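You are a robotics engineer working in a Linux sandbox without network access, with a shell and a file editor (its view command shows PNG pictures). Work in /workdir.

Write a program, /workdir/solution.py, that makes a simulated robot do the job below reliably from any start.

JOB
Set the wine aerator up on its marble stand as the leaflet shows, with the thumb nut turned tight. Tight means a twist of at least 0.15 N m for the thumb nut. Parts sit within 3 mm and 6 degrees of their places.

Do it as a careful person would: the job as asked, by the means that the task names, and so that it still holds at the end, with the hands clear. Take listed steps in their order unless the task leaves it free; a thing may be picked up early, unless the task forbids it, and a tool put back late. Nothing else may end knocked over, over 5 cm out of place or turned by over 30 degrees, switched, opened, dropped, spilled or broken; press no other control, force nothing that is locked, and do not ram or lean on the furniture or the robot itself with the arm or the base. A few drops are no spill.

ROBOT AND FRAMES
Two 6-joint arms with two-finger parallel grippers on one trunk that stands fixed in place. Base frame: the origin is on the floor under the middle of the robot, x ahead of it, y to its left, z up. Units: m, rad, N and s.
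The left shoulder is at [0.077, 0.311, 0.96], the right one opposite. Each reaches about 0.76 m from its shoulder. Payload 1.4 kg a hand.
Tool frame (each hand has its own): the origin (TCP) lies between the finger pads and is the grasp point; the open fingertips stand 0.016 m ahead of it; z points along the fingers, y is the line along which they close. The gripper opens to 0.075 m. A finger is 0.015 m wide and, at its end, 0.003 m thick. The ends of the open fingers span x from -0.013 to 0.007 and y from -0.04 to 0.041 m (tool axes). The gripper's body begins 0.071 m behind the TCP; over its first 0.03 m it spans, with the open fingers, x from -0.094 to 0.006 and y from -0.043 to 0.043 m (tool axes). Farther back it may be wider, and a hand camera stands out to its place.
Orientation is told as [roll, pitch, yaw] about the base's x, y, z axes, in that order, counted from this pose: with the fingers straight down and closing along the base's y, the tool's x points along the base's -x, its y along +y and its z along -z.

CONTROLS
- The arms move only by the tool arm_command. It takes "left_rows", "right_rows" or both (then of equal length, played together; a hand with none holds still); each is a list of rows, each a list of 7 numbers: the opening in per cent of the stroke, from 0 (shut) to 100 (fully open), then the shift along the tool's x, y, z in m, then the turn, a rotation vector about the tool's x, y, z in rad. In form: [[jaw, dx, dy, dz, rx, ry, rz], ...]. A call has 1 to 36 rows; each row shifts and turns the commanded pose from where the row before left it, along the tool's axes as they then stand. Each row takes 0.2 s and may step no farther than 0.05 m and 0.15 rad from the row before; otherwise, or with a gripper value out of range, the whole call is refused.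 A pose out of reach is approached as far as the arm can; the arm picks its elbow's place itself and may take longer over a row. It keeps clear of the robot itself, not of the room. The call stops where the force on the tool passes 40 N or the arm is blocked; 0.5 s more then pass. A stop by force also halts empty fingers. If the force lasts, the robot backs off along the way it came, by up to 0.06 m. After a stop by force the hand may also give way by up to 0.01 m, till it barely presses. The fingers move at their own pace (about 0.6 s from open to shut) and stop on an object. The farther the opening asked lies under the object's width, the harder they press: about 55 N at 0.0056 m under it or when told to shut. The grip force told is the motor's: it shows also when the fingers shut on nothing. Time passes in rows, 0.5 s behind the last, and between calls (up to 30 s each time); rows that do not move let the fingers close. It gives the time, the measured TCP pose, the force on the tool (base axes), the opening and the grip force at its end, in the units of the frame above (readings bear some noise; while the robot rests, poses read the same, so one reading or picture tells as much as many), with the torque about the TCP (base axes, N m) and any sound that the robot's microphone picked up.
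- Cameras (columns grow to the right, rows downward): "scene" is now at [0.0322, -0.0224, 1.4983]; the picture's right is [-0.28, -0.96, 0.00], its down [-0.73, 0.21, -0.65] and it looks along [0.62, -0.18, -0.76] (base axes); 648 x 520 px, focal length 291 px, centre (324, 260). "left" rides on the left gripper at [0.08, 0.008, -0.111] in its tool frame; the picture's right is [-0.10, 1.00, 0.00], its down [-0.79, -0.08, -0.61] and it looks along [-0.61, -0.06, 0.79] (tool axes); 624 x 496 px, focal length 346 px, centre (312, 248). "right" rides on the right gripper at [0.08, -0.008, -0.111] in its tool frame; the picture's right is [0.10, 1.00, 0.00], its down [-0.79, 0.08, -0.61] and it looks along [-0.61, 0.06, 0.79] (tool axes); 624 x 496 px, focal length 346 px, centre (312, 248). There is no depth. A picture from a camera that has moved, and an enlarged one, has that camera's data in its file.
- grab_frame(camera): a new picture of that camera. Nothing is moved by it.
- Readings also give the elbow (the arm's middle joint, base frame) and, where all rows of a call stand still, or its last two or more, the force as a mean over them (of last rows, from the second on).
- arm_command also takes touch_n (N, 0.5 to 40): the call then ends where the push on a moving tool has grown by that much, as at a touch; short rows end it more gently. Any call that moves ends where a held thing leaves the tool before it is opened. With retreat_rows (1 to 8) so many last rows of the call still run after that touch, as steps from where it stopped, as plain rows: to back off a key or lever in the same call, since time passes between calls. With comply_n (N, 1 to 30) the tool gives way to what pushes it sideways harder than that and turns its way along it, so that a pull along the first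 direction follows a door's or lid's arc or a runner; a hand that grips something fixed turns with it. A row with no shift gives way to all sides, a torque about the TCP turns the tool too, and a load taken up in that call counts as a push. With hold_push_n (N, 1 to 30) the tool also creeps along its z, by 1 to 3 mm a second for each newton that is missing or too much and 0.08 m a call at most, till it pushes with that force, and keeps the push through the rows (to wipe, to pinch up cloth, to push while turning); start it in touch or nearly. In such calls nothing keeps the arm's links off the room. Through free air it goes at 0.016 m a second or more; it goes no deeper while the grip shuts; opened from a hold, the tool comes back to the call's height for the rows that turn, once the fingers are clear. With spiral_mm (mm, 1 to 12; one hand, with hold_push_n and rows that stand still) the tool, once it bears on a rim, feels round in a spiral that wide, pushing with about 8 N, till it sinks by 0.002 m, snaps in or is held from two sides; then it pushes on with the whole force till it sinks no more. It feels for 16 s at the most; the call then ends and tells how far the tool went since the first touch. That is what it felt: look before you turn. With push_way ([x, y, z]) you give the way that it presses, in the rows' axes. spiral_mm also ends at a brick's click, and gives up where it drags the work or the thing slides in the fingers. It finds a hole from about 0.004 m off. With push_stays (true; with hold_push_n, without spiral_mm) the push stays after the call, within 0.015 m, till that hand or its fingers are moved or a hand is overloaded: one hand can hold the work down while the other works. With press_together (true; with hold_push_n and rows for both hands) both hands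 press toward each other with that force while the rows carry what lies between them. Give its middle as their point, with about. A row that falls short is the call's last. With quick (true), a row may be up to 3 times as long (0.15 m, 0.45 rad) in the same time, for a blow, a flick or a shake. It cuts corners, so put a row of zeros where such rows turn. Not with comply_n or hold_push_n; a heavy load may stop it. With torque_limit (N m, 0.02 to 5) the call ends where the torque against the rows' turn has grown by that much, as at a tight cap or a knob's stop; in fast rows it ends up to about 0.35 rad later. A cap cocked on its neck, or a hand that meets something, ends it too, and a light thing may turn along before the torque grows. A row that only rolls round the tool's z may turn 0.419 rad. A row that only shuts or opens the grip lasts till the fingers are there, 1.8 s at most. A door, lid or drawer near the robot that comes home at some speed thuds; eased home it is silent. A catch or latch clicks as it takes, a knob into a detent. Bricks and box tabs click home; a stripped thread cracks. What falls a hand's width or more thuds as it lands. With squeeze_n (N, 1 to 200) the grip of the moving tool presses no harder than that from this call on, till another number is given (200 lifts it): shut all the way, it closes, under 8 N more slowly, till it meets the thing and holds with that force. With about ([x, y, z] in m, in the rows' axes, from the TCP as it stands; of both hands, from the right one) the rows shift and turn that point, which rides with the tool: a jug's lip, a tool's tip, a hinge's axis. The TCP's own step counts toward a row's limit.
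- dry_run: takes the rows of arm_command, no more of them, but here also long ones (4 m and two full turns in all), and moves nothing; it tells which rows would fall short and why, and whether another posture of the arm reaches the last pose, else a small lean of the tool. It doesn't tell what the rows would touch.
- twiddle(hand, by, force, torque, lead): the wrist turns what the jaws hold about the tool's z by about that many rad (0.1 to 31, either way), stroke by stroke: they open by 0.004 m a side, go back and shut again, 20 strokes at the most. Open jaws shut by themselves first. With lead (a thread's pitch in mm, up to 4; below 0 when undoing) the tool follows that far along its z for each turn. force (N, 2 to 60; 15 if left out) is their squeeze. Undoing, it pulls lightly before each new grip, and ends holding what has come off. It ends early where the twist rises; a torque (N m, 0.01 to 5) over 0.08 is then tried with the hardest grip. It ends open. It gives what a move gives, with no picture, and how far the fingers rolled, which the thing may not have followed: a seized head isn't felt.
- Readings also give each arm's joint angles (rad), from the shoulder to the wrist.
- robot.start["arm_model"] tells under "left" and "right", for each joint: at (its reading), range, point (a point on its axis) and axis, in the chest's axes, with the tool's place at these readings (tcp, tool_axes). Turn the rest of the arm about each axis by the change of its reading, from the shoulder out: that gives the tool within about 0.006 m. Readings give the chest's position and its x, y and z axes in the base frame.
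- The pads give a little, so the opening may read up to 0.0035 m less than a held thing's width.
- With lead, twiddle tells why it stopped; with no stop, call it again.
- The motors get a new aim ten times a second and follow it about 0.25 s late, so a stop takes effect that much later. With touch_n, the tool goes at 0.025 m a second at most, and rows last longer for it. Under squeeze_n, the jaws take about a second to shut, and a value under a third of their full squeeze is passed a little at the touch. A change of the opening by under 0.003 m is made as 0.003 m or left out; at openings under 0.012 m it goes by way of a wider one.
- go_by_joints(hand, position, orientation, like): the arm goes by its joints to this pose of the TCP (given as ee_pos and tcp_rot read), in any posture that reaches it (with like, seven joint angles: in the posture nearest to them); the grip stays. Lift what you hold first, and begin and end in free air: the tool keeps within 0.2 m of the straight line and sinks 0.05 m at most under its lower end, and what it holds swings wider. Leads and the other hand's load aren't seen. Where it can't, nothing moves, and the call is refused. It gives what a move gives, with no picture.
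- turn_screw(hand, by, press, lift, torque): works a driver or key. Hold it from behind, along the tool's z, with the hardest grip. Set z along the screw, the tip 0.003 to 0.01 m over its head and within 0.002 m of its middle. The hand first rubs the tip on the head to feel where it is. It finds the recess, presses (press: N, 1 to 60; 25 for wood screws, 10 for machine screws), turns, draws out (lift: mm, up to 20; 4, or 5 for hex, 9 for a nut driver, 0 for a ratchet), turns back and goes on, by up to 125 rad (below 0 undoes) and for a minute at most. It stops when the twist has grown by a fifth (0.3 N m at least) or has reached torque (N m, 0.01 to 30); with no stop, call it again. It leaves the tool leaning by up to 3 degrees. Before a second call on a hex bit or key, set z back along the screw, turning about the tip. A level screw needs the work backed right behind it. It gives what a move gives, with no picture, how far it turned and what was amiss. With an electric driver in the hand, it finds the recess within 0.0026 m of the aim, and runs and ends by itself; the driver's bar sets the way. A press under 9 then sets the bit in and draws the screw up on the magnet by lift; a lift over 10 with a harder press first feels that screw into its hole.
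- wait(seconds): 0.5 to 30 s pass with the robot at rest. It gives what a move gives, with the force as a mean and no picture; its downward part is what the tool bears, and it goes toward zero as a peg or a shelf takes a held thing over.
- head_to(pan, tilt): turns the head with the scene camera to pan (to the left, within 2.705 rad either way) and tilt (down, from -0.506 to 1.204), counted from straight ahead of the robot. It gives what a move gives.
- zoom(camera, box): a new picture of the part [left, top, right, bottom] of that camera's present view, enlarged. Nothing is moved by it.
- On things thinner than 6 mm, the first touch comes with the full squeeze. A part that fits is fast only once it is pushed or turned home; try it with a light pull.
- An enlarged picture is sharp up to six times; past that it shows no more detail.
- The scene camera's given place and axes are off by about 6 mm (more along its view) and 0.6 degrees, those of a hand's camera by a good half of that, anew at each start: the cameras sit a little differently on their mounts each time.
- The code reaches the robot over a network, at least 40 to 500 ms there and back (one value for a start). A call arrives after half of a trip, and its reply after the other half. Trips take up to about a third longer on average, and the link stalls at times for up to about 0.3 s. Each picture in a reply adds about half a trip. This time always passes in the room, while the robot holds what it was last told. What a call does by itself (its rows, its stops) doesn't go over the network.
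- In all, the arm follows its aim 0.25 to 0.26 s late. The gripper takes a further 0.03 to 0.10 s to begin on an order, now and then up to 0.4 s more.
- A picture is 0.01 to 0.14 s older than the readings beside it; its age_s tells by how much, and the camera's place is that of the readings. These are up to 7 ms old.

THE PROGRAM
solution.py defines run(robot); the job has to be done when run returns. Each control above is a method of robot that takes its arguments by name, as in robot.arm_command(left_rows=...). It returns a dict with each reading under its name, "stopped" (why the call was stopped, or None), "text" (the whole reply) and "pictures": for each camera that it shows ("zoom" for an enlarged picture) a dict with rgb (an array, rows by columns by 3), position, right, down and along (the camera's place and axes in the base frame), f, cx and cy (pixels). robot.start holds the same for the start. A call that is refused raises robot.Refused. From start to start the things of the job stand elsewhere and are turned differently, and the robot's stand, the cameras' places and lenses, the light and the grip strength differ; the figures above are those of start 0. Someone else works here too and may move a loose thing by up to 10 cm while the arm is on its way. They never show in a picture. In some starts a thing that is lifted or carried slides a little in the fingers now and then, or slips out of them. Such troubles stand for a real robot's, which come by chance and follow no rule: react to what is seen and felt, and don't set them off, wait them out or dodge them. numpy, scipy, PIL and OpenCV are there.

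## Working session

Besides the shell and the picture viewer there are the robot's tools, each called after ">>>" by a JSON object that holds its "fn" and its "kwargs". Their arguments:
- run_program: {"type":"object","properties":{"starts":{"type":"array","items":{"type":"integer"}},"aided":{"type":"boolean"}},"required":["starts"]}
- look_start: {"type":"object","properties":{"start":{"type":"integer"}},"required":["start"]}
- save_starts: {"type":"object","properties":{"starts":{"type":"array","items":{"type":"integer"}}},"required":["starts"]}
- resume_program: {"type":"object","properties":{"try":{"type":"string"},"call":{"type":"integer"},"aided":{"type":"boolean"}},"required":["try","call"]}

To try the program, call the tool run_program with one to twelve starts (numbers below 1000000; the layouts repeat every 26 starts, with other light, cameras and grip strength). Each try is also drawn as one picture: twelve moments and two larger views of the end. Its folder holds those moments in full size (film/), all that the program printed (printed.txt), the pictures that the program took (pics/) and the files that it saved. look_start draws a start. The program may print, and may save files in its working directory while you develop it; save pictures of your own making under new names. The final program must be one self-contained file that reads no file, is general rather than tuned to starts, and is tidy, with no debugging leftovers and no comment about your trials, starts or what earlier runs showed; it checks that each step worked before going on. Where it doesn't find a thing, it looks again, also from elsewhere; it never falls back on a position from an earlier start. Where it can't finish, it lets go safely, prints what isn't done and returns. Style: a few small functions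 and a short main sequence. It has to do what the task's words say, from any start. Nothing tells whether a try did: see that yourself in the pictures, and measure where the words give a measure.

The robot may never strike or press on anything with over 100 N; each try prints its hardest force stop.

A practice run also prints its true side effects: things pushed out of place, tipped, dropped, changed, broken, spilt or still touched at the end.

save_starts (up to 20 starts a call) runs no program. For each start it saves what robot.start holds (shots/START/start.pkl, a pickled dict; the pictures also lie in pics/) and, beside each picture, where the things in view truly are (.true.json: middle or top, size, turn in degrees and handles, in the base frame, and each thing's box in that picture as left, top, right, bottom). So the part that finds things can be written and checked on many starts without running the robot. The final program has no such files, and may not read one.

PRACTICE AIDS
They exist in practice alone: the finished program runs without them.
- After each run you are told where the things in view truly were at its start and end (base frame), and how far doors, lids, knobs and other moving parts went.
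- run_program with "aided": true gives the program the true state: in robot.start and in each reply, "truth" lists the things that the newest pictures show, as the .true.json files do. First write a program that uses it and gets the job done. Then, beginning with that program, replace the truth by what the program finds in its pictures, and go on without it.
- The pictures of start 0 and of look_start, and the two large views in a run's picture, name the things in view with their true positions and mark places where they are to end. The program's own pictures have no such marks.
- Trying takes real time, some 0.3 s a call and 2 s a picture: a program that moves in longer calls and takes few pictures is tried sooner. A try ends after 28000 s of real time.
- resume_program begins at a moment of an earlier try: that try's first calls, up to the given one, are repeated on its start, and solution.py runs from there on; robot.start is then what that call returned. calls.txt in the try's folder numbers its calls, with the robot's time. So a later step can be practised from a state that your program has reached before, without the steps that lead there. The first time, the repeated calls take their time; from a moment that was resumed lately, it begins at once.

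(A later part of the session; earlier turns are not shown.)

```bash
cd /workdir && ls && wc -l *.py && cat geo.py
```

```text
__pycache__
arms.py
cal1.py
cal2.py
cal3.py
cal4.py
cal5.py
dev.py
emu.py
geo.py
harness.py
job.py
kin.py
models.py
mont.py
parts.py
pics
plot.py
runs
seeing.py
shots
solution.py
start0
t1.py
t2.py
t3.py
t4.py
tmp
viz.py
  229 arms.py
   25 cal1.py
   52 cal2.py
   54 cal3.py
   21 cal4.py
   13 cal5.py
   77 dev.py
   30 emu.py
  321 geo.py
   86 harness.py
  353 job.py
   36 kin.py
   35 models.py
   15 mont.py
   39 parts.py
   11 plot.py
  128 seeing.py
   35 solution.py
   10 t1.py
   26 t2.py
   20 t3.py
   23 t4.py
    8 viz.py
 1647 total
import cv2
import numpy as np
from scipy.spatial.transform import Rotation

inv, norm = np.linalg.inv, np.linalg.norm
UP = np.array([0., 0., 1.])
RNG = np.random.default_rng(0)


def unit(v):
    return v / (norm(v, axis=-1, keepdims=True) + 1e-12)


def turn(v):
    """Rotation matrices from rotation vectors, one or many."""
    K, angle = np.cross(np.eye(3), np.asarray(v, float)[..., None, :]), norm(v, axis=-1)[..., None, None]
    return np.eye(3) + np.sinc(angle / np.pi) * K + np.sinc(angle / 2 / np.pi) ** 2 / 2 * K @ K


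def rotvec(R):
    return Rotation.from_matrix(R[..., :3, :3]).as_rotvec()


def frame(p=(0, 0, 0), R=np.eye(3)):
    """Pose matrices from positions and rotations, one or many."""
    T = np.zeros(np.broadcast_shapes(np.shape(p)[:-1], np.shape(R)[:-2]) + (4, 4))
    T[..., :3, :3], T[..., :3, 3], T[..., 3, 3] = R, p, 1
    return T


def carry(T, points):
    """Points moved by one pose, or by each of many."""
    shift = T[..., :3, 3] if np.ndim(points) == 1 else T[..., None, :3, 3]
    return np.asarray(points, float) @ T[..., :3, :3].swapaxes(-1, -2) + shift


def about(point, v):
    """The motion that turns by the rotation vector v about a point."""
    R = turn(v)
    return frame(point - R @ point, R)


def spin(angles):
    return frame(R=turn(np.multiply.outer(angles, UP)))


def offset(A, B):
    """The shift and the turn, in the base's axes, that lead from pose A to pose B."""
    return np.r_[B[:3, 3] - A[:3, 3], rotvec(B @ inv(A))]


def moved(T, v):
    return frame(T[:3, 3] + v[:3], turn(v[3:]) @ T[:3, :3])


def heading(T, axis=0):
    return np.arctan2(T[1, axis], T[0, axis])


# ---------------------------------------------------------------- shapes

ANY, BRASS, RED, STEEL = range(4)


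def sweep(profile, colour=ANY, x=0., half=(0, 0), sides=64):
    """Vertex grid of a (radius, height) profile, in mm, swept round a point or a rectangle."""
    a = (np.arange(sides) + .5) * 2 * np.pi / sides
    out = np.c_[np.cos(a), np.sin(a)]
    r, z = np.array(profile, float).T
    xy = (np.sign(out) * half + [x, 0])[:, None] + out[:, None] * r[:, None] / np.cos(np.pi / sides)
    wide = np.maximum(r[:-1], r[1:])
    blocks = [(x, *(np.add(half, w) if sides == 4 else half), w * (sides > 4), low, high)
              for w, low, high in zip(wide, z, z[1:]) if high > low]
    return np.dstack([xy, np.tile(z, (sides, 1))]) / 1000, colour, np.reshape(blocks, (-1, 6)) / 1000


class Shape:
    """Faces of some vertex grids, and points along their edges with the two faces' normals."""

    def __init__(self, *grids):
        quads, normals, edges = [], [], []
        for g, (V, colour, _) in enumerate(grids):
            W = np.roll(V, -1, 0)
            q = np.stack([V[:, :-1], W[:, :-1], W[:, 1:], V[:, 1:]], 2)
            n = unit(np.cross(q[:, :, 2] - q[:, :, 0], q[:, :, 3] - q[:, :, 1]))
            quads.append(q.reshape(-1, 4, 3))
            normals.append(n.reshape(-1, 3))
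            tag = lambda A, o: np.stack(np.broadcast_arrays(colour, g * 100 + o + np.arange(A.shape[1])[None] + 0 * A[..., 0], 0), -1)
            edges.append(np.stack([V[:, :-1], V[:, 1:], np.roll(n, 1, 0), n, tag(n, 50)], 2))
            if np.allclose(V[:, 0], V[:, -1]):
                V, W, n = V[:, :-1], W[:, :-1], np.concatenate([n[:, -1:], n], 1)
            else:
                up = np.broadcast_to(UP, n[:, :1].shape)
                n = np.concatenate([-up, n, up], 1)
                for j, way in ((0, -1), (-1, 1)):
                    hub = np.broadcast_to(V[:, j].mean(0), V[:, j].shape)
                    quads.append(np.stack([hub, V[:, j], W[:, j], (W[:, j] + hub) / 2], 1)[:, ::way])
                    normals.append(way * up[:, 0])
            edges.append(np.stack([V, W, n[:, :-1], n[:, 1:], tag(V, 0)], 2))
        self.quads, self.normals = np.concatenate(quads), np.concatenate(normals)
        E = np.concatenate([e.reshape(-1, 5, 3) for e in edges])
        count = np.ceil(norm(E[:, 1] - E[:, 0], axis=1) / 0.0015).astype(int)
        along = np.concatenate([(np.arange(n) + .5) / n for n in count])
        start, end, self.n1, self.n2, tags = np.repeat(E, count, 0).swapaxes(0, 1)
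        self.points, self.tangents = start + along[:, None] * (end - start), unit(end - start)
        self.colour, self.label = tags[:, 0].astype(int), tags[:, 1].astype(int)
        self.crease = (self.n1 * self.n2).sum(1) < 0.9
        self.blocks = np.concatenate([blocks for *_, blocks in grids])
        self.hull = np.concatenate([V[::1 + len(V) // 9].reshape(-1, 3) for V, *_ in grids])
        self.middle = (self.points.min(0) + self.points.max(0)) / 2
        self.span = norm(np.ptp(self.points, axis=0))

    def distance(self, points):
        """How far points lie outside the blocks that enclose the shape."""
        x, y, z = np.moveaxis(points, -1, 0).astype(np.float32, order='C')
        least = np.inf
        for middle, half_x, half_y, radius, low, high in self.blocks.tolist():
            flat = np.sqrt((abs(x - middle) - half_x).clip(0) ** 2 + (abs(y) - half_y).clip(0) ** 2) - radius
            least = np.minimum(least, flat.clip(0) ** 2 + np.maximum(low - z, z - high).clip(0) ** 2)
        return np.sqrt(least)


class Play:
    """An unknown small motion about a pivot, with the shifts and turns that are to be expected."""

    def __init__(self, pivot, shift, twist, axes=np.eye(3)):
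        self.pivot, self.x, self.scale = np.array(pivot, float), np.zeros(6), np.zeros((6, 6))
        self.scale[:3, :3], self.scale[3:, 3:] = axes * shift, axes * twist
        self.doubt = np.eye(6)

    def motion(self):
        v = self.scale @ self.x
        return frame(v[:3]) @ about(self.pivot, v[3:])

    def flow(self, points):
        """How each point moves with each of the six unknowns."""
        arm = points - self.pivot - self.scale[:3] @ self.x
        return self.scale[:3] + np.cross(self.scale[3:].T, arm[:, None]).swapaxes(1, 2)


class Body:
    """A shape at a guessed pose, moved by some plays."""

    def __init__(self, shape, guess, *plays):
        self.shape, self.guess, self.plays = shape, guess, list(plays)

    @property
    def pose(self):
        T = self.guess
        for play in self.plays[::-1]:
            T = play.motion() @ T
        return T


def camera_pose(picture):
    axes = Rotation.from_matrix(np.c_[picture['right'], picture['down'], picture['along']])
    return frame(picture['position'], axes.as_matrix())


class View(Body):
    """A picture with its camera."""

    def __init__(self, picture, guess, *plays):
        super().__init__(None, guess, *plays)
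        self.rgb = picture['rgb']
        self.image = cv2.GaussianBlur(self.rgb.astype(np.float32), (0, 0), 0.9)
        self.f, self.centre = picture['f'], np.array([picture['cx'], picture['cy']]) - .5
        self.size, self.maps = np.array(self.image.shape[1::-1]), None

    def project(self, points):
        local = carry(inv(self.pose), points)
        return self.centre + self.f * local[..., :2] / np.maximum(local[..., 2:], 1e-3)

    def colours(self):
        """For each colour, the pixels at which an edge of it may lie."""
        r, g, b = np.moveaxis(self.image + 4, 2, 0)
        brass, red = (cv2.dilate(mask.astype(np.uint8), np.ones((5, 5))) > 0
                      for mask in ((r > 1.45 * b) & (g > 1.2 * b) & (r > g), (r > 1.5 * g) & (b > .95 * g)))
        return [r > 0, brass, red, ~brass]

    def distances(self):
        """For each colour and each of 12 directions, every pixel's distance from such an edge."""
        if self.maps is None:
            light = cv2.blur(self.image.mean(2), (7, 7))[..., None] + 25
            dx, dy = (cv2.Sobel(self.image, -1, *d) / light for d in ((1, 0), (0, 1)))
            edge = cv2.Canny((dx * 1000).astype(np.int16), (dy * 1000).astype(np.int16), 80, 160, L2gradient=True) > 0
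            xx, yy, xy = (cv2.GaussianBlur(v.sum(2), (0, 0), 1.2) for v in (dx * dx, dy * dy, dx * dy))
            way = np.arctan2(2 * xy, xx - yy) * 6 / np.pi
            masks = [edge & mask for mask in self.colours()]
            fits = [np.abs((way - k + 6) % 12 - 6) < 1.0 for k in range(12)]
            self.maps = np.array([[cv2.distanceTransform((~(m & f)).astype(np.uint8), cv2.DIST_L2, 3).clip(0, 60) * 4
                                   for f in fits] for m in masks]).astype(np.uint8)
        return self.maps


def hidden(view, points, bodies):
    """Which points lie behind a face of the bodies."""
    to_camera = inv(view.pose)
    points = carry(to_camera, points)
    u, out = (points[:, :2] / points[:, 2:]).astype(np.float32), np.zeros(len(points), bool)
    for body in bodies:
        T = to_camera @ body.pose
        q, n = carry(T, body.shape.quads), body.shape.normals @ T[:3, :3].T
        keep = ((q[:, 0] * n).sum(1) < 0) & (q[:, :, 2].min(1) > 0.01)
        if not keep.any():
            continue
        q, n = q[keep], n[keep]
        w = (q[..., :2] / q[..., 2:]).astype(np.float32)
        low, high = w.min(1), w.max(1)
        near = np.flatnonzero(((u >= low.min(0)) & (u <= high.max(0))).all(1) & ~out)
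        x, y = u[near, :1], u[near, 1:]
        i, j = np.nonzero((x >= low[:, 0]) & (x <= high[:, 0]) & (y >= low[:, 1]) & (y <= high[:, 1]))
        i = near[i]
        side, to = np.roll(w, -1, 1)[j] - w[j], u[i, None] - w[j]
        inside = (side[..., 0] * to[..., 1] - side[..., 1] * to[..., 0] <= 1e-12).all(1)
        out[i[inside & (((points[i] - q[j, 0]) * n[j]).sum(1) < -5e-5)]] = True
    return out


class Outline:
    """The edge points of a body that a view should show, their pixels and the normals there."""

    def __init__(self, view, body, scene, most=500, framed=True):
        shape, T = body.shape, body.pose
        sight = carry(inv(T), view.pose[:3, 3]) - shape.points
        a, b = (sight * shape.n1).sum(1) > 0, (sight * shape.n2).sum(1) > 0
        k = np.flatnonzero((a != b) | (a & shape.crease))
        points = carry(T, shape.points[k])
        u, depth = view.project(points), carry(inv(view.pose), points)[:, 2]
        seen = np.flatnonzero((depth > 0.03) & ((u > 4) & (u < view.size - 5) | (not framed)).all(1))
        seen = seen[::1 + len(seen) // (2 * most)]
        covered = hidden(view, points[seen], {body, *scene})
        seen, self.bare = seen[~covered], 1 - covered.sum() / (len(covered) + 1)
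        self.view, self.body, self.index = view, body, k[seen]
        self.points, self.u, self.depth = points[seen], u[seen], depth[seen]
        self.colour, self.weight = shape.colour[self.index], np.where((a != b)[self.index], 1, .5)
        along = unit(view.project(self.points + 1e-4 * shape.tangents[self.index] @ T[:3, :3].T) - self.u)
        self.normal = np.c_[-along[:, 1], along[:, 0]]

    def gain(self):
        """Pixels per metre that a point moves along the base's axes."""
        R, ray = self.view.pose[:3, :3], (self.u - self.view.centre) / self.view.f
        return (R.T[:2] - ray[:, :, None] * R.T[2]) * (self.view.f / self.depth)[:, None, None]

    def flow(self, play):
        sign = (play in self.body.plays) - (play in self.view.plays)
        return sign * self.gain() @ play.flow(self.points)

    def score(self, u, tolerance):
        """How well the outline, drawn at each of many sets of pixels, meets edges of its colours and directions."""
        x, y = ((u[..., k] + .5).astype(np.int32).clip(0, self.view.size[k] - 1) for k in (0, 1))
        way = np.round(np.arctan2(self.normal[:, 1], self.normal[:, 0]) * 12 / np.pi).astype(int) % 12
        near = np.clip(1 - (np.arange(256) / 4 / tolerance) ** 2, 0, 1).astype(np.float32)
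        return near[self.view.distances()[self.colour, way, y, x]] @ self.weight

    def edges(self, reach):
        """Offsets and strengths of the picture's edges along each normal."""
        steps = np.arange(-reach - 2, reach + 3)
        along = np.c_[self.normal[:, 1], -self.normal[:, 0]]
        line = self.u[:, None] + self.normal[:, None] * steps[:, None]
        profile = np.mean([cv2.remap(self.view.image, (line + t * along[:, None]).astype(np.float32), None,
                                     cv2.INTER_LINEAR, borderMode=cv2.BORDER_REPLICATE) for t in (-3, -1, 1, 3)], 0)
        slope = norm(profile[:, 2:] - profile[:, :-2], axis=2)
        before, peak, after = slope[:, :-2], slope[:, 1:-1], slope[:, 2:]
        place = steps[2:-2] + (after - before) / 2 / np.maximum(2 * peak - before - after, 1e-6)
        contrast = peak / (profile[:, 2:-2].mean(2) + 25)
        strength = np.clip((contrast - 0.03) / 0.15, 0, 1) * (peak >= before) * (peak > after)
        return np.where(strength > 0, place, 99), strength


def outlines(views, bodies, others=(), most=500):
    found = [Outline(view, body, [*bodies, *others], most) for view in views for body in bodies]
    return [o for o in found if len(o.u) > 5]


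def search(views, bodies, play, others=(), tries=4000):
    """Sets one play to where the bodies' outlines fall best on the pictures' edges."""
    found = outlines(views, bodies, others, 150)
    if not found:
        return
    flows = [o.flow(play).astype(np.float32) for o in found]
    across = np.concatenate([np.einsum('ni,nij->nj', o.normal, f) for o, f in zip(found, flows)])
    spread = across.T @ across / len(across)
    trials = RNG.normal(size=(tries, 6)) - play.x
    trials[0] = 0
    for tolerance in np.geomspace(max(np.sqrt(np.trace(spread)) / 3, 4), 2.5, 7):
        score = -0.002 * len(across) * ((trials + play.x) ** 2).sum(1)
        for o, flow in zip(found, flows):
            shifts = trials.astype(np.float32) @ flow.reshape(-1, 6).T
            score += o.score(o.u.astype(np.float32) + shifts.reshape(len(trials), -1, 2), tolerance)
        best = trials[np.argsort(-score)[:60]]
        jitter = np.linalg.cholesky(inv(spread * 12 / tolerance ** 2 + 3 * np.eye(6)))
        trials = np.r_[best, np.repeat(best, 20, 0) + RNG.normal(size=(1200, 6)) @ jitter.T]
    play.x += best[0]


def refine(views, bodies, others=(), widths=(4, 2, 1.2)):
    """Fits all plays together to the nearest edges; gives each body's share of edges that its last view shows."""
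    plays = list(dict.fromkeys(p for item in [*views, *bodies] for p in item.plays))
    share = {body: 0. for body in bodies}
    for width in widths:
        found = outlines(views, bodies, others)
        if not found:
            break
        J = np.concatenate([np.hstack([np.einsum('ni,nij->nj', o.normal, o.flow(p)) for p in plays]) for o in found])
        place, strength = map(np.concatenate, zip(*[o.edges(int(3 * width)) for o in found]))
        trust = np.concatenate([0.3 * o.weight ** 2 for o in found])
        x, step, rows = np.concatenate([p.x for p in plays]), np.zeros(J.shape[1]), np.arange(len(J))
        for scale in np.linspace(1, .6, 6) * width:
            miss = place - (J @ step)[:, None]
            weight = strength / (1 + (miss / scale) ** 2) ** 2
            pick = weight.argmax(1)
            w = weight[rows, pick] * trust / max(1, scale) ** 2
            doubt = inv((J.T * w) @ J + np.eye(len(x)))
            step = doubt @ (J.T @ (w * place[rows, pick]) - x)
        for play, k in zip(plays, range(0, len(x), 6)):
            play.x, play.doubt = play.x + step[k:k + 6], doubt[k:k + 6, k:k + 6]
        met = ((np.abs(miss) < 1.5) * np.minimum(3 * strength, 1)).max(1)
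        for o, hits in zip(found, np.split(met, np.cumsum([len(o.u) for o in found]))):
            share[o.body] = np.average(hits, weights=o.weight ** 2) * min(1, o.bare / 0.35)
    return share
```

```bash
cd /workdir && cat parts.py arms.py
```

```text
from geo import *

BOARD = Shape(sweep([(0, -9), (0, 0)], half=(250, 100), sides=4))
HOLDER = Shape(sweep([(23, 0), (23, 63), (19, 63), (19, 3)]))
STAND = Shape(sweep([(20, 0), (20, 18.5), (18.5, 20)], half=(60, 32), sides=32),
              sweep([(16, 20), (9, 28), (9, 182), (13, 187), (13, 190)], BRASS, -50),
              sweep([(6, 190), (6, 206.9), (4, 209.6)], BRASS, -50, sides=4),
              sweep([(3.85, 209.6), (3.85, 220), (2.85, 221)], ANY, -50, sides=32),
              sweep([(33.5, 20), (33.5, 25), (30.75, 25), (29.25, 23.5), (29.25, 20), (33.5, 20)], BRASS, 25))
CUP = Shape(sweep([(27, 0), (28.5, 2), (28.5, 18), (25.5, 18), (25.5, 3.5)], STEEL))
RING_ARM = Shape(sweep([(13, 0), (13, 20), (6.25, 20), (6.25, 0), (13, 0)], BRASS, sides=4),
                 sweep([(8, 0), (8, 8)], BRASS, 30.5, (9.5, 0), 4),
                 sweep([(28, 0), (28, 8), (19.7, 8), (18.2, 6.5), (18.2, 0), (28, 0)], BRASS, 75))
NUT = Shape(sweep([(9, 0), (9, 4), (14, 4), (14, 16), (11, 18)], BRASS))
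AERATOR = Shape(sweep([(5.2, 0), (5.2, 18), (17.5, 45), (17.5, 60), (26, 60), (26, 100), (23, 100), (23, 65)]),
                sweep([(26, 62), (26.3, 62), (26.3, 88), (26, 88), (26, 62)], RED))
SIEVE = Shape(sweep([(20.2, 0), (22.2, 2), (22.2, 14), (26.5, 14), (26.5, 24), (19, 24), (19, 3)], STEEL))

# Sections of a finger: z, least x, and the inner and outer y from its pad, in mm.
FINGER = np.array([(-63, -92, 3, 25), (-55, -78, 3.4, 25), (-37, -52, 2.4, 18), (-19, -35.7, 1.3, 10.3),
                   (-3, -21.3, .3, 5.9), (12, -7.8, 0, 3.4), (15, -4.4, 0, 2.7)]) / 1000
FINGER_EDGE = 0.0062


def finger_grid(side):
    z, back, inner, outer = FINGER.T
    front = np.full_like(z, FINGER_EDGE)
    corners = [(front, inner), (front, outer), (back, outer), (back, inner)]
    return np.array([np.c_[x, side * y, z] for x, y in corners[::side]]), ANY, np.zeros((0, 6))


FINGERS = {side: Shape(finger_grid(side)) for side in (1, -1)}
PALM = Shape(sweep([(45, -100), (45, -60)], ANY, -44, (6, 40), 4))
FINGER_POINTS = np.array([(x, y, z) for z, back, *ys in FINGER for y in ys
                          for x in np.linspace(back, FINGER_EDGE, 2 + int(-back / 0.02))])
# Balls round the gripper's body, the wrist and the camera: x, y, z and radius.
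BALLS = np.array([(x, y, -86, 23) for x in (-79, -44, -9) for y in (-28, 0, 28)]
                 + [(-44, y, -115, 45) for y in (-15, 15)] + [(-44, 0, -166, 55)]
                 + [(25, 0, -120, 20), (55, 0, -120, 20), (87, 0, -120, 24)]) / 1000
from parts import *

JOINTS = [0, 1, 3, 4, 5, 6]
WORK = np.array([0.5, 0, 0.85])


def pointing(yaw, tilt):
    """The tool's rotation with the fingers tilted from straight down toward a compass direction."""
    return turn(np.multiply.outer(yaw, UP)) @ turn(np.multiply.outer(tilt, (0, -1, 0))) @ np.diag([-1., 1, -1])


def angle(axis, a, b):
    """The turn about an axis that leads from direction a to direction b."""
    return np.arctan2(np.cross(a, b) @ axis, (a * b).sum(-1) - (a @ axis) * (b @ axis))


class Arm:
    """An arm's kinematics, for one posture or many: a swivel, three parallel hinges and a two-joint wrist."""

    def __init__(self, start, side):
        model = start['arm_model'][side]
        chest = frame(start['chest position'], np.transpose(start['chest axes']))
        self.zero, self.limits = np.array(model['at'])[JOINTS], np.array(model['range'])[JOINTS].T
        self.points = carry(chest, model['point'])[JOINTS]
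        self.axes = unit(np.array(model['axis'])[JOINTS] @ chest[:3, :3].T)
        self.tool = chest @ frame(model['tcp'], Rotation.from_matrix(np.transpose(model['tool_axes'])).as_matrix())
        self.wrist = self.points[5] + self.axes[5] * ((self.points[4] - self.points[5]) @ self.axes[5])

    def links(self, q):
        motions = [np.eye(4)]
        for point, axis, change in zip(self.points, self.axes, np.moveaxis(q - self.zero, -1, 0)):
            motions.append(motions[-1] @ about(point, np.multiply.outer(change, axis)))
        return motions[1:]

    def pose(self, q):
        return self.links(q)[-1] @ self.tool

    def jacobian(self, q):
        links = self.links(q)
        axes = np.array([T[:3, :3] @ axis for T, axis in zip(links, self.axes)])
        levers = self.pose(q)[:3, 3] - [carry(T, point) for T, point in zip(links, self.points)]
        return np.c_[np.cross(axes, levers), axes].T

    def solve(self, T):
        """The joint angles for tool poses; a pose that is too far off gets a straight elbow."""
        (swivel, hinge, _, _, nod, roll), (foot, shoulder, elbow, carpus, _, _) = self.axes, self.points
        turned = lambda axis, by: turn(np.multiply.outer(by, axis))
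        M = T @ inv(self.tool)
        d1 = angle(swivel, self.wrist - foot, carry(M, self.wrist) - foot)
        M = about(foot, np.multiply.outer(-d1, swivel)) @ M
        way, level = M[..., :3, :3] @ roll, np.cross(hinge, nod)
        level *= np.sign(level @ roll)
        d5 = angle(nod, roll, level) + np.arcsin(np.clip(way @ np.cross(nod, level), -1, 1))
        pitch = angle(hinge, turned(nod, d5) @ roll, way)
        d6 = angle(roll, nod, inv(turned(hinge, pitch) @ turned(nod, d5)) @ M[..., :3, :3] @ nod)
        reach = carry(M, self.wrist) + turned(hinge, pitch) @ (carpus - self.wrist) - shoulder
        upper, fore = elbow - shoulder, carpus - elbow
        bend = ((reach ** 2).sum(-1) - upper @ upper - fore @ fore) / (2 * norm(upper) * norm(fore))
        d3 = np.arccos(np.clip(bend, -1, 1)) - angle(hinge, upper, fore)
        d2 = angle(hinge, upper + turned(hinge, d3) @ fore, reach)
        q = self.zero + np.stack([d1, d2, d3, pitch - d2 - d3, d5, d6], -1)
        middle = self.limits.mean(0)
        return middle + (q - middle + np.pi) % (2 * np.pi) - np.pi

    def slack(self, q):
        """How far the postures keep from the joints' limits and from a straight elbow."""
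        return np.minimum(q - self.limits[0] - [0, 0, .5, 0, 0, 0], self.limits[1] - q).min(-1)


class Mishap(Exception):
    """A step did not go as planned."""


class Thing:
    """A shape at a pose, which may ride on another thing or on a hand."""

    def __init__(self, name, shape, parent=None, local=None, unrest=(0, 0)):
        self.name, self.shape, self.parent, self.local = name, shape, parent, local
        self.unrest, self.rocks = unrest, 0

    @property
    def pose(self):
        return self.local if self.parent is None else self.parent.pose @ self.local

    @property
    def middle(self):
        return carry(self.pose, self.shape.middle)

    def put(self, pose, parent=None):
        self.parent, self.local = parent, pose if parent is None else inv(parent.pose) @ pose

    def distance(self, points):
        return self.shape.distance(carry(inv(self.pose), points))


class Hand:
    """An arm and its gripper, moved in true poses: a Kalman filter learns how these differ from the readings."""

    # The expected errors of the six joints and of the arm's place and attitude, and how they drift with travel.
    ERRORS = np.repeat([0.035, 0.008, 0.012], [6, 3, 3])
    DRIFT = np.repeat([0.004, 0.0005, 0.001], [6, 3, 3])

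    def __init__(self, robot, side):
        self.robot, self.side, self.arm = robot, side, Arm(robot.start, side)
        self.errors, self.doubt = np.zeros(12), np.diag(self.ERRORS ** 2)
        self.jaw, self.load, self.calibrated = 100., None, False
        self.note(robot.start)
        self.lens = robot.start['pictures'][side]
        self.told_mount = self.mount = inv(self.reading) @ camera_pose(self.lens)
        self.looked_from = self.q

    def note(self, reply):
        rotation = Rotation.from_euler('xyz', reply[self.side + '_tcp_rot']).as_matrix() @ pointing(0, 0)
        self.reading, self.gap = frame(reply[self.side + '_ee_pos'], rotation), reply[self.side + '_finger_gap']

    @property
    def footing(self):
        return frame(self.errors[6:9]) @ about(WORK, self.errors[9:])

    @property
    def q(self):
        return self.arm.solve(self.reading) + self.errors[:6]

    @property
    def pose(self):
        return self.footing @ self.arm.pose(self.q)

    def joints(self, poses):
        return self.arm.solve(inv(self.footing) @ poses)

    def sway(self):
        """The play that the tool's true pose has now."""
        travel, self.looked_from = min(norm(self.q - self.looked_from), 2), self.q
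        self.doubt = self.doubt + np.diag(self.DRIFT ** 2) * (travel + 0.02)
        play = Play(self.pose[:3, 3], 0, 0)
        H = np.c_[self.arm.jacobian(self.q), np.eye(6)]
        H[:3, 9:] = np.cross(np.eye(3), play.pivot - WORK).T
        play.scale = np.linalg.cholesky(H @ self.doubt @ H.T)
        self.gain = self.doubt @ H.T @ inv(play.scale).T
        return play

    def learn(self, play):
        self.errors = self.errors + self.gain @ play.x
        self.doubt = self.doubt - self.gain @ (np.eye(6) - play.doubt) @ self.gain.T

    def balls(self, q, gap, loaded=False):
        """Middles and radii of balls that enclose the arm, in each of many postures."""
        links = [self.footing @ T for T in self.arm.links(q)]
        elbow, carpus = (carry(links[k], self.arm.points[k]) for k in (2, 3))
        forearm = elbow[..., None, :] + np.linspace(0, 1, 5)[:, None] * (carpus - elbow)[..., None, :]
        finger = FINGER_POINTS + [0, gap / 2, 0]
        load = carry(self.load.local, self.load.shape.hull) if loaded and self.load else np.zeros((0, 3))
        points = np.r_[finger, finger * [1, -1, 1], load]
        middles = np.concatenate([forearm, carry(links[-1] @ self.arm.tool, np.r_[BALLS[:, :3], points])], -2)
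        return middles, np.r_[[0.055] * 5, BALLS[:, 3], np.zeros(len(points))]

    def clearances(self, q, gap, obstacles, loaded=False):
        """How far the arm keeps from each obstacle (first axis) in each posture."""
        middles, radii = self.balls(q, gap, loaded)
        return np.array([(thing.distance(middles) - radii).min(-1) for thing in obstacles])

    def distance(self, points):
        middles, radii = self.balls(self.q, self.gap)
        count = 5 + len(BALLS)
        middles, radii = np.r_[middles[:count], [self.pose[:3, 3]]], np.r_[radii[:count], self.gap / 2 + 0.01]
        squares = (points ** 2).sum(-1, keepdims=True) - 2 * points @ middles.T + (middles ** 2).sum(-1)
        return (np.sqrt(squares.clip(0)) - radii).min(-1)

    def command(self, moves, **options):
        """Plays rows of shifts and turns; returns why they were stopped, if so."""
        for k in range(0, len(moves), 36):
            rows = [[self.jaw, *map(float, move)] for move in moves[k:k + 36]]
            reply = self.robot.arm_command(**{self.side + '_rows': rows}, **options)
            self.note(reply)
            if reply['stopped']:
                return reply['stopped']

    def follow(self, postures, step, **options):
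        """Goes through the postures in rows of about the step's length."""
        q = np.r_[[self.q], postures] - self.errors[:6]
        T = self.arm.pose(q)
        moves = inv(T[:-1]) @ T[1:]
        effort = np.r_[0, np.maximum(norm(moves[:, :3, 3], axis=1), norm(rotvec(moves), axis=1) / 4).cumsum()]
        marks = np.linspace(0, effort[-1], 2 + int(effort[-1] / step))
        T = self.arm.pose(np.transpose([np.interp(marks, effort, joint) for joint in q.T]))
        moves = inv(T[:-1]) @ T[1:]
        return self.command(np.c_[moves[:, :3, 3], rotvec(moves)], **options)

    def slide(self, goal, step=0.012, within=0.0007):
        """Goes in a straight line, and makes up for what the soft joints leave undone."""
        for attempt in range(3):
            left = offset(self.pose, goal)
            if norm(left[:3]) < within and norm(left[3:]) < 10 * within:
                break
            postures = self.joints(np.array([moved(self.pose, left * t) for t in np.linspace(.1, 1, 10)]))
            if self.arm.slack(postures[-1]) < -0.03:
                raise Mishap('a pose is out of reach')
            if why := self.follow(postures, step):
                raise Mishap(why)

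    def travel(self, goal, obstacles):
        """Goes to a pose along a curve in joint space that is bent away from the obstacles."""
        start, end, t = self.q, self.joints(goal), np.linspace(0, 1, 30)[:, None]
        bends, spread = np.zeros((1, 2, 1, 6)), 0.6
        for attempt in range(8):
            q = start + t * (end - start) + 3 * t * (1 - t) * ((1 - t) * bends[:, 0] + t * bends[:, 1])
            gaps, slack = self.clearances(q, self.gap, obstacles, True).min(0), self.arm.slack(q)
            wanted = np.minimum(0.03, np.minimum(gaps[0, 0] + .1 * t, gaps[0, -1] + .1 * (1 - t))[:, 0])
            cost = ((wanted - gaps).clip(0).sum(1) * 50 + (min(.05, *slack[0, [0, -1]]) - slack).clip(0).sum(1) * 20
                    + norm(np.diff(q, axis=1), axis=2).sum(1) / 5)
            best = np.argsort(cost)[:5]
            if (gaps[best[0]] >= wanted - 0.003).all() and (attempt == 0 or attempt > 2):
                break
            bends = np.r_[bends[best[:1]], bends[RNG.choice(best, 60)] + RNG.normal(size=(60, 2, 1, 6)) * spread]
            spread *= 0.7
        if (gaps[best[0]] < wanted / 3).any() and gaps[best[0]].min() < min(gaps[0, [0, -1]]):
            raise Mishap('there is no free way')
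        if why := self.follow(q[best[0]], 0.03):
            raise Mishap(why)

    def grip(self, gap, **options):
        self.jaw = float(np.clip(gap / 0.075, 0, 1) * 100)
        self.command(np.zeros((1, 6)), **options)

    @property
    def rest(self):
        """A pose beside the trunk, out of the head's view of the work."""
        foot = self.arm.points[0]
        return frame(foot + [0.14, np.sign(foot[1]) * 0.12, 0.1], pointing(np.sign(foot[1]) * 0.4, 0))
```

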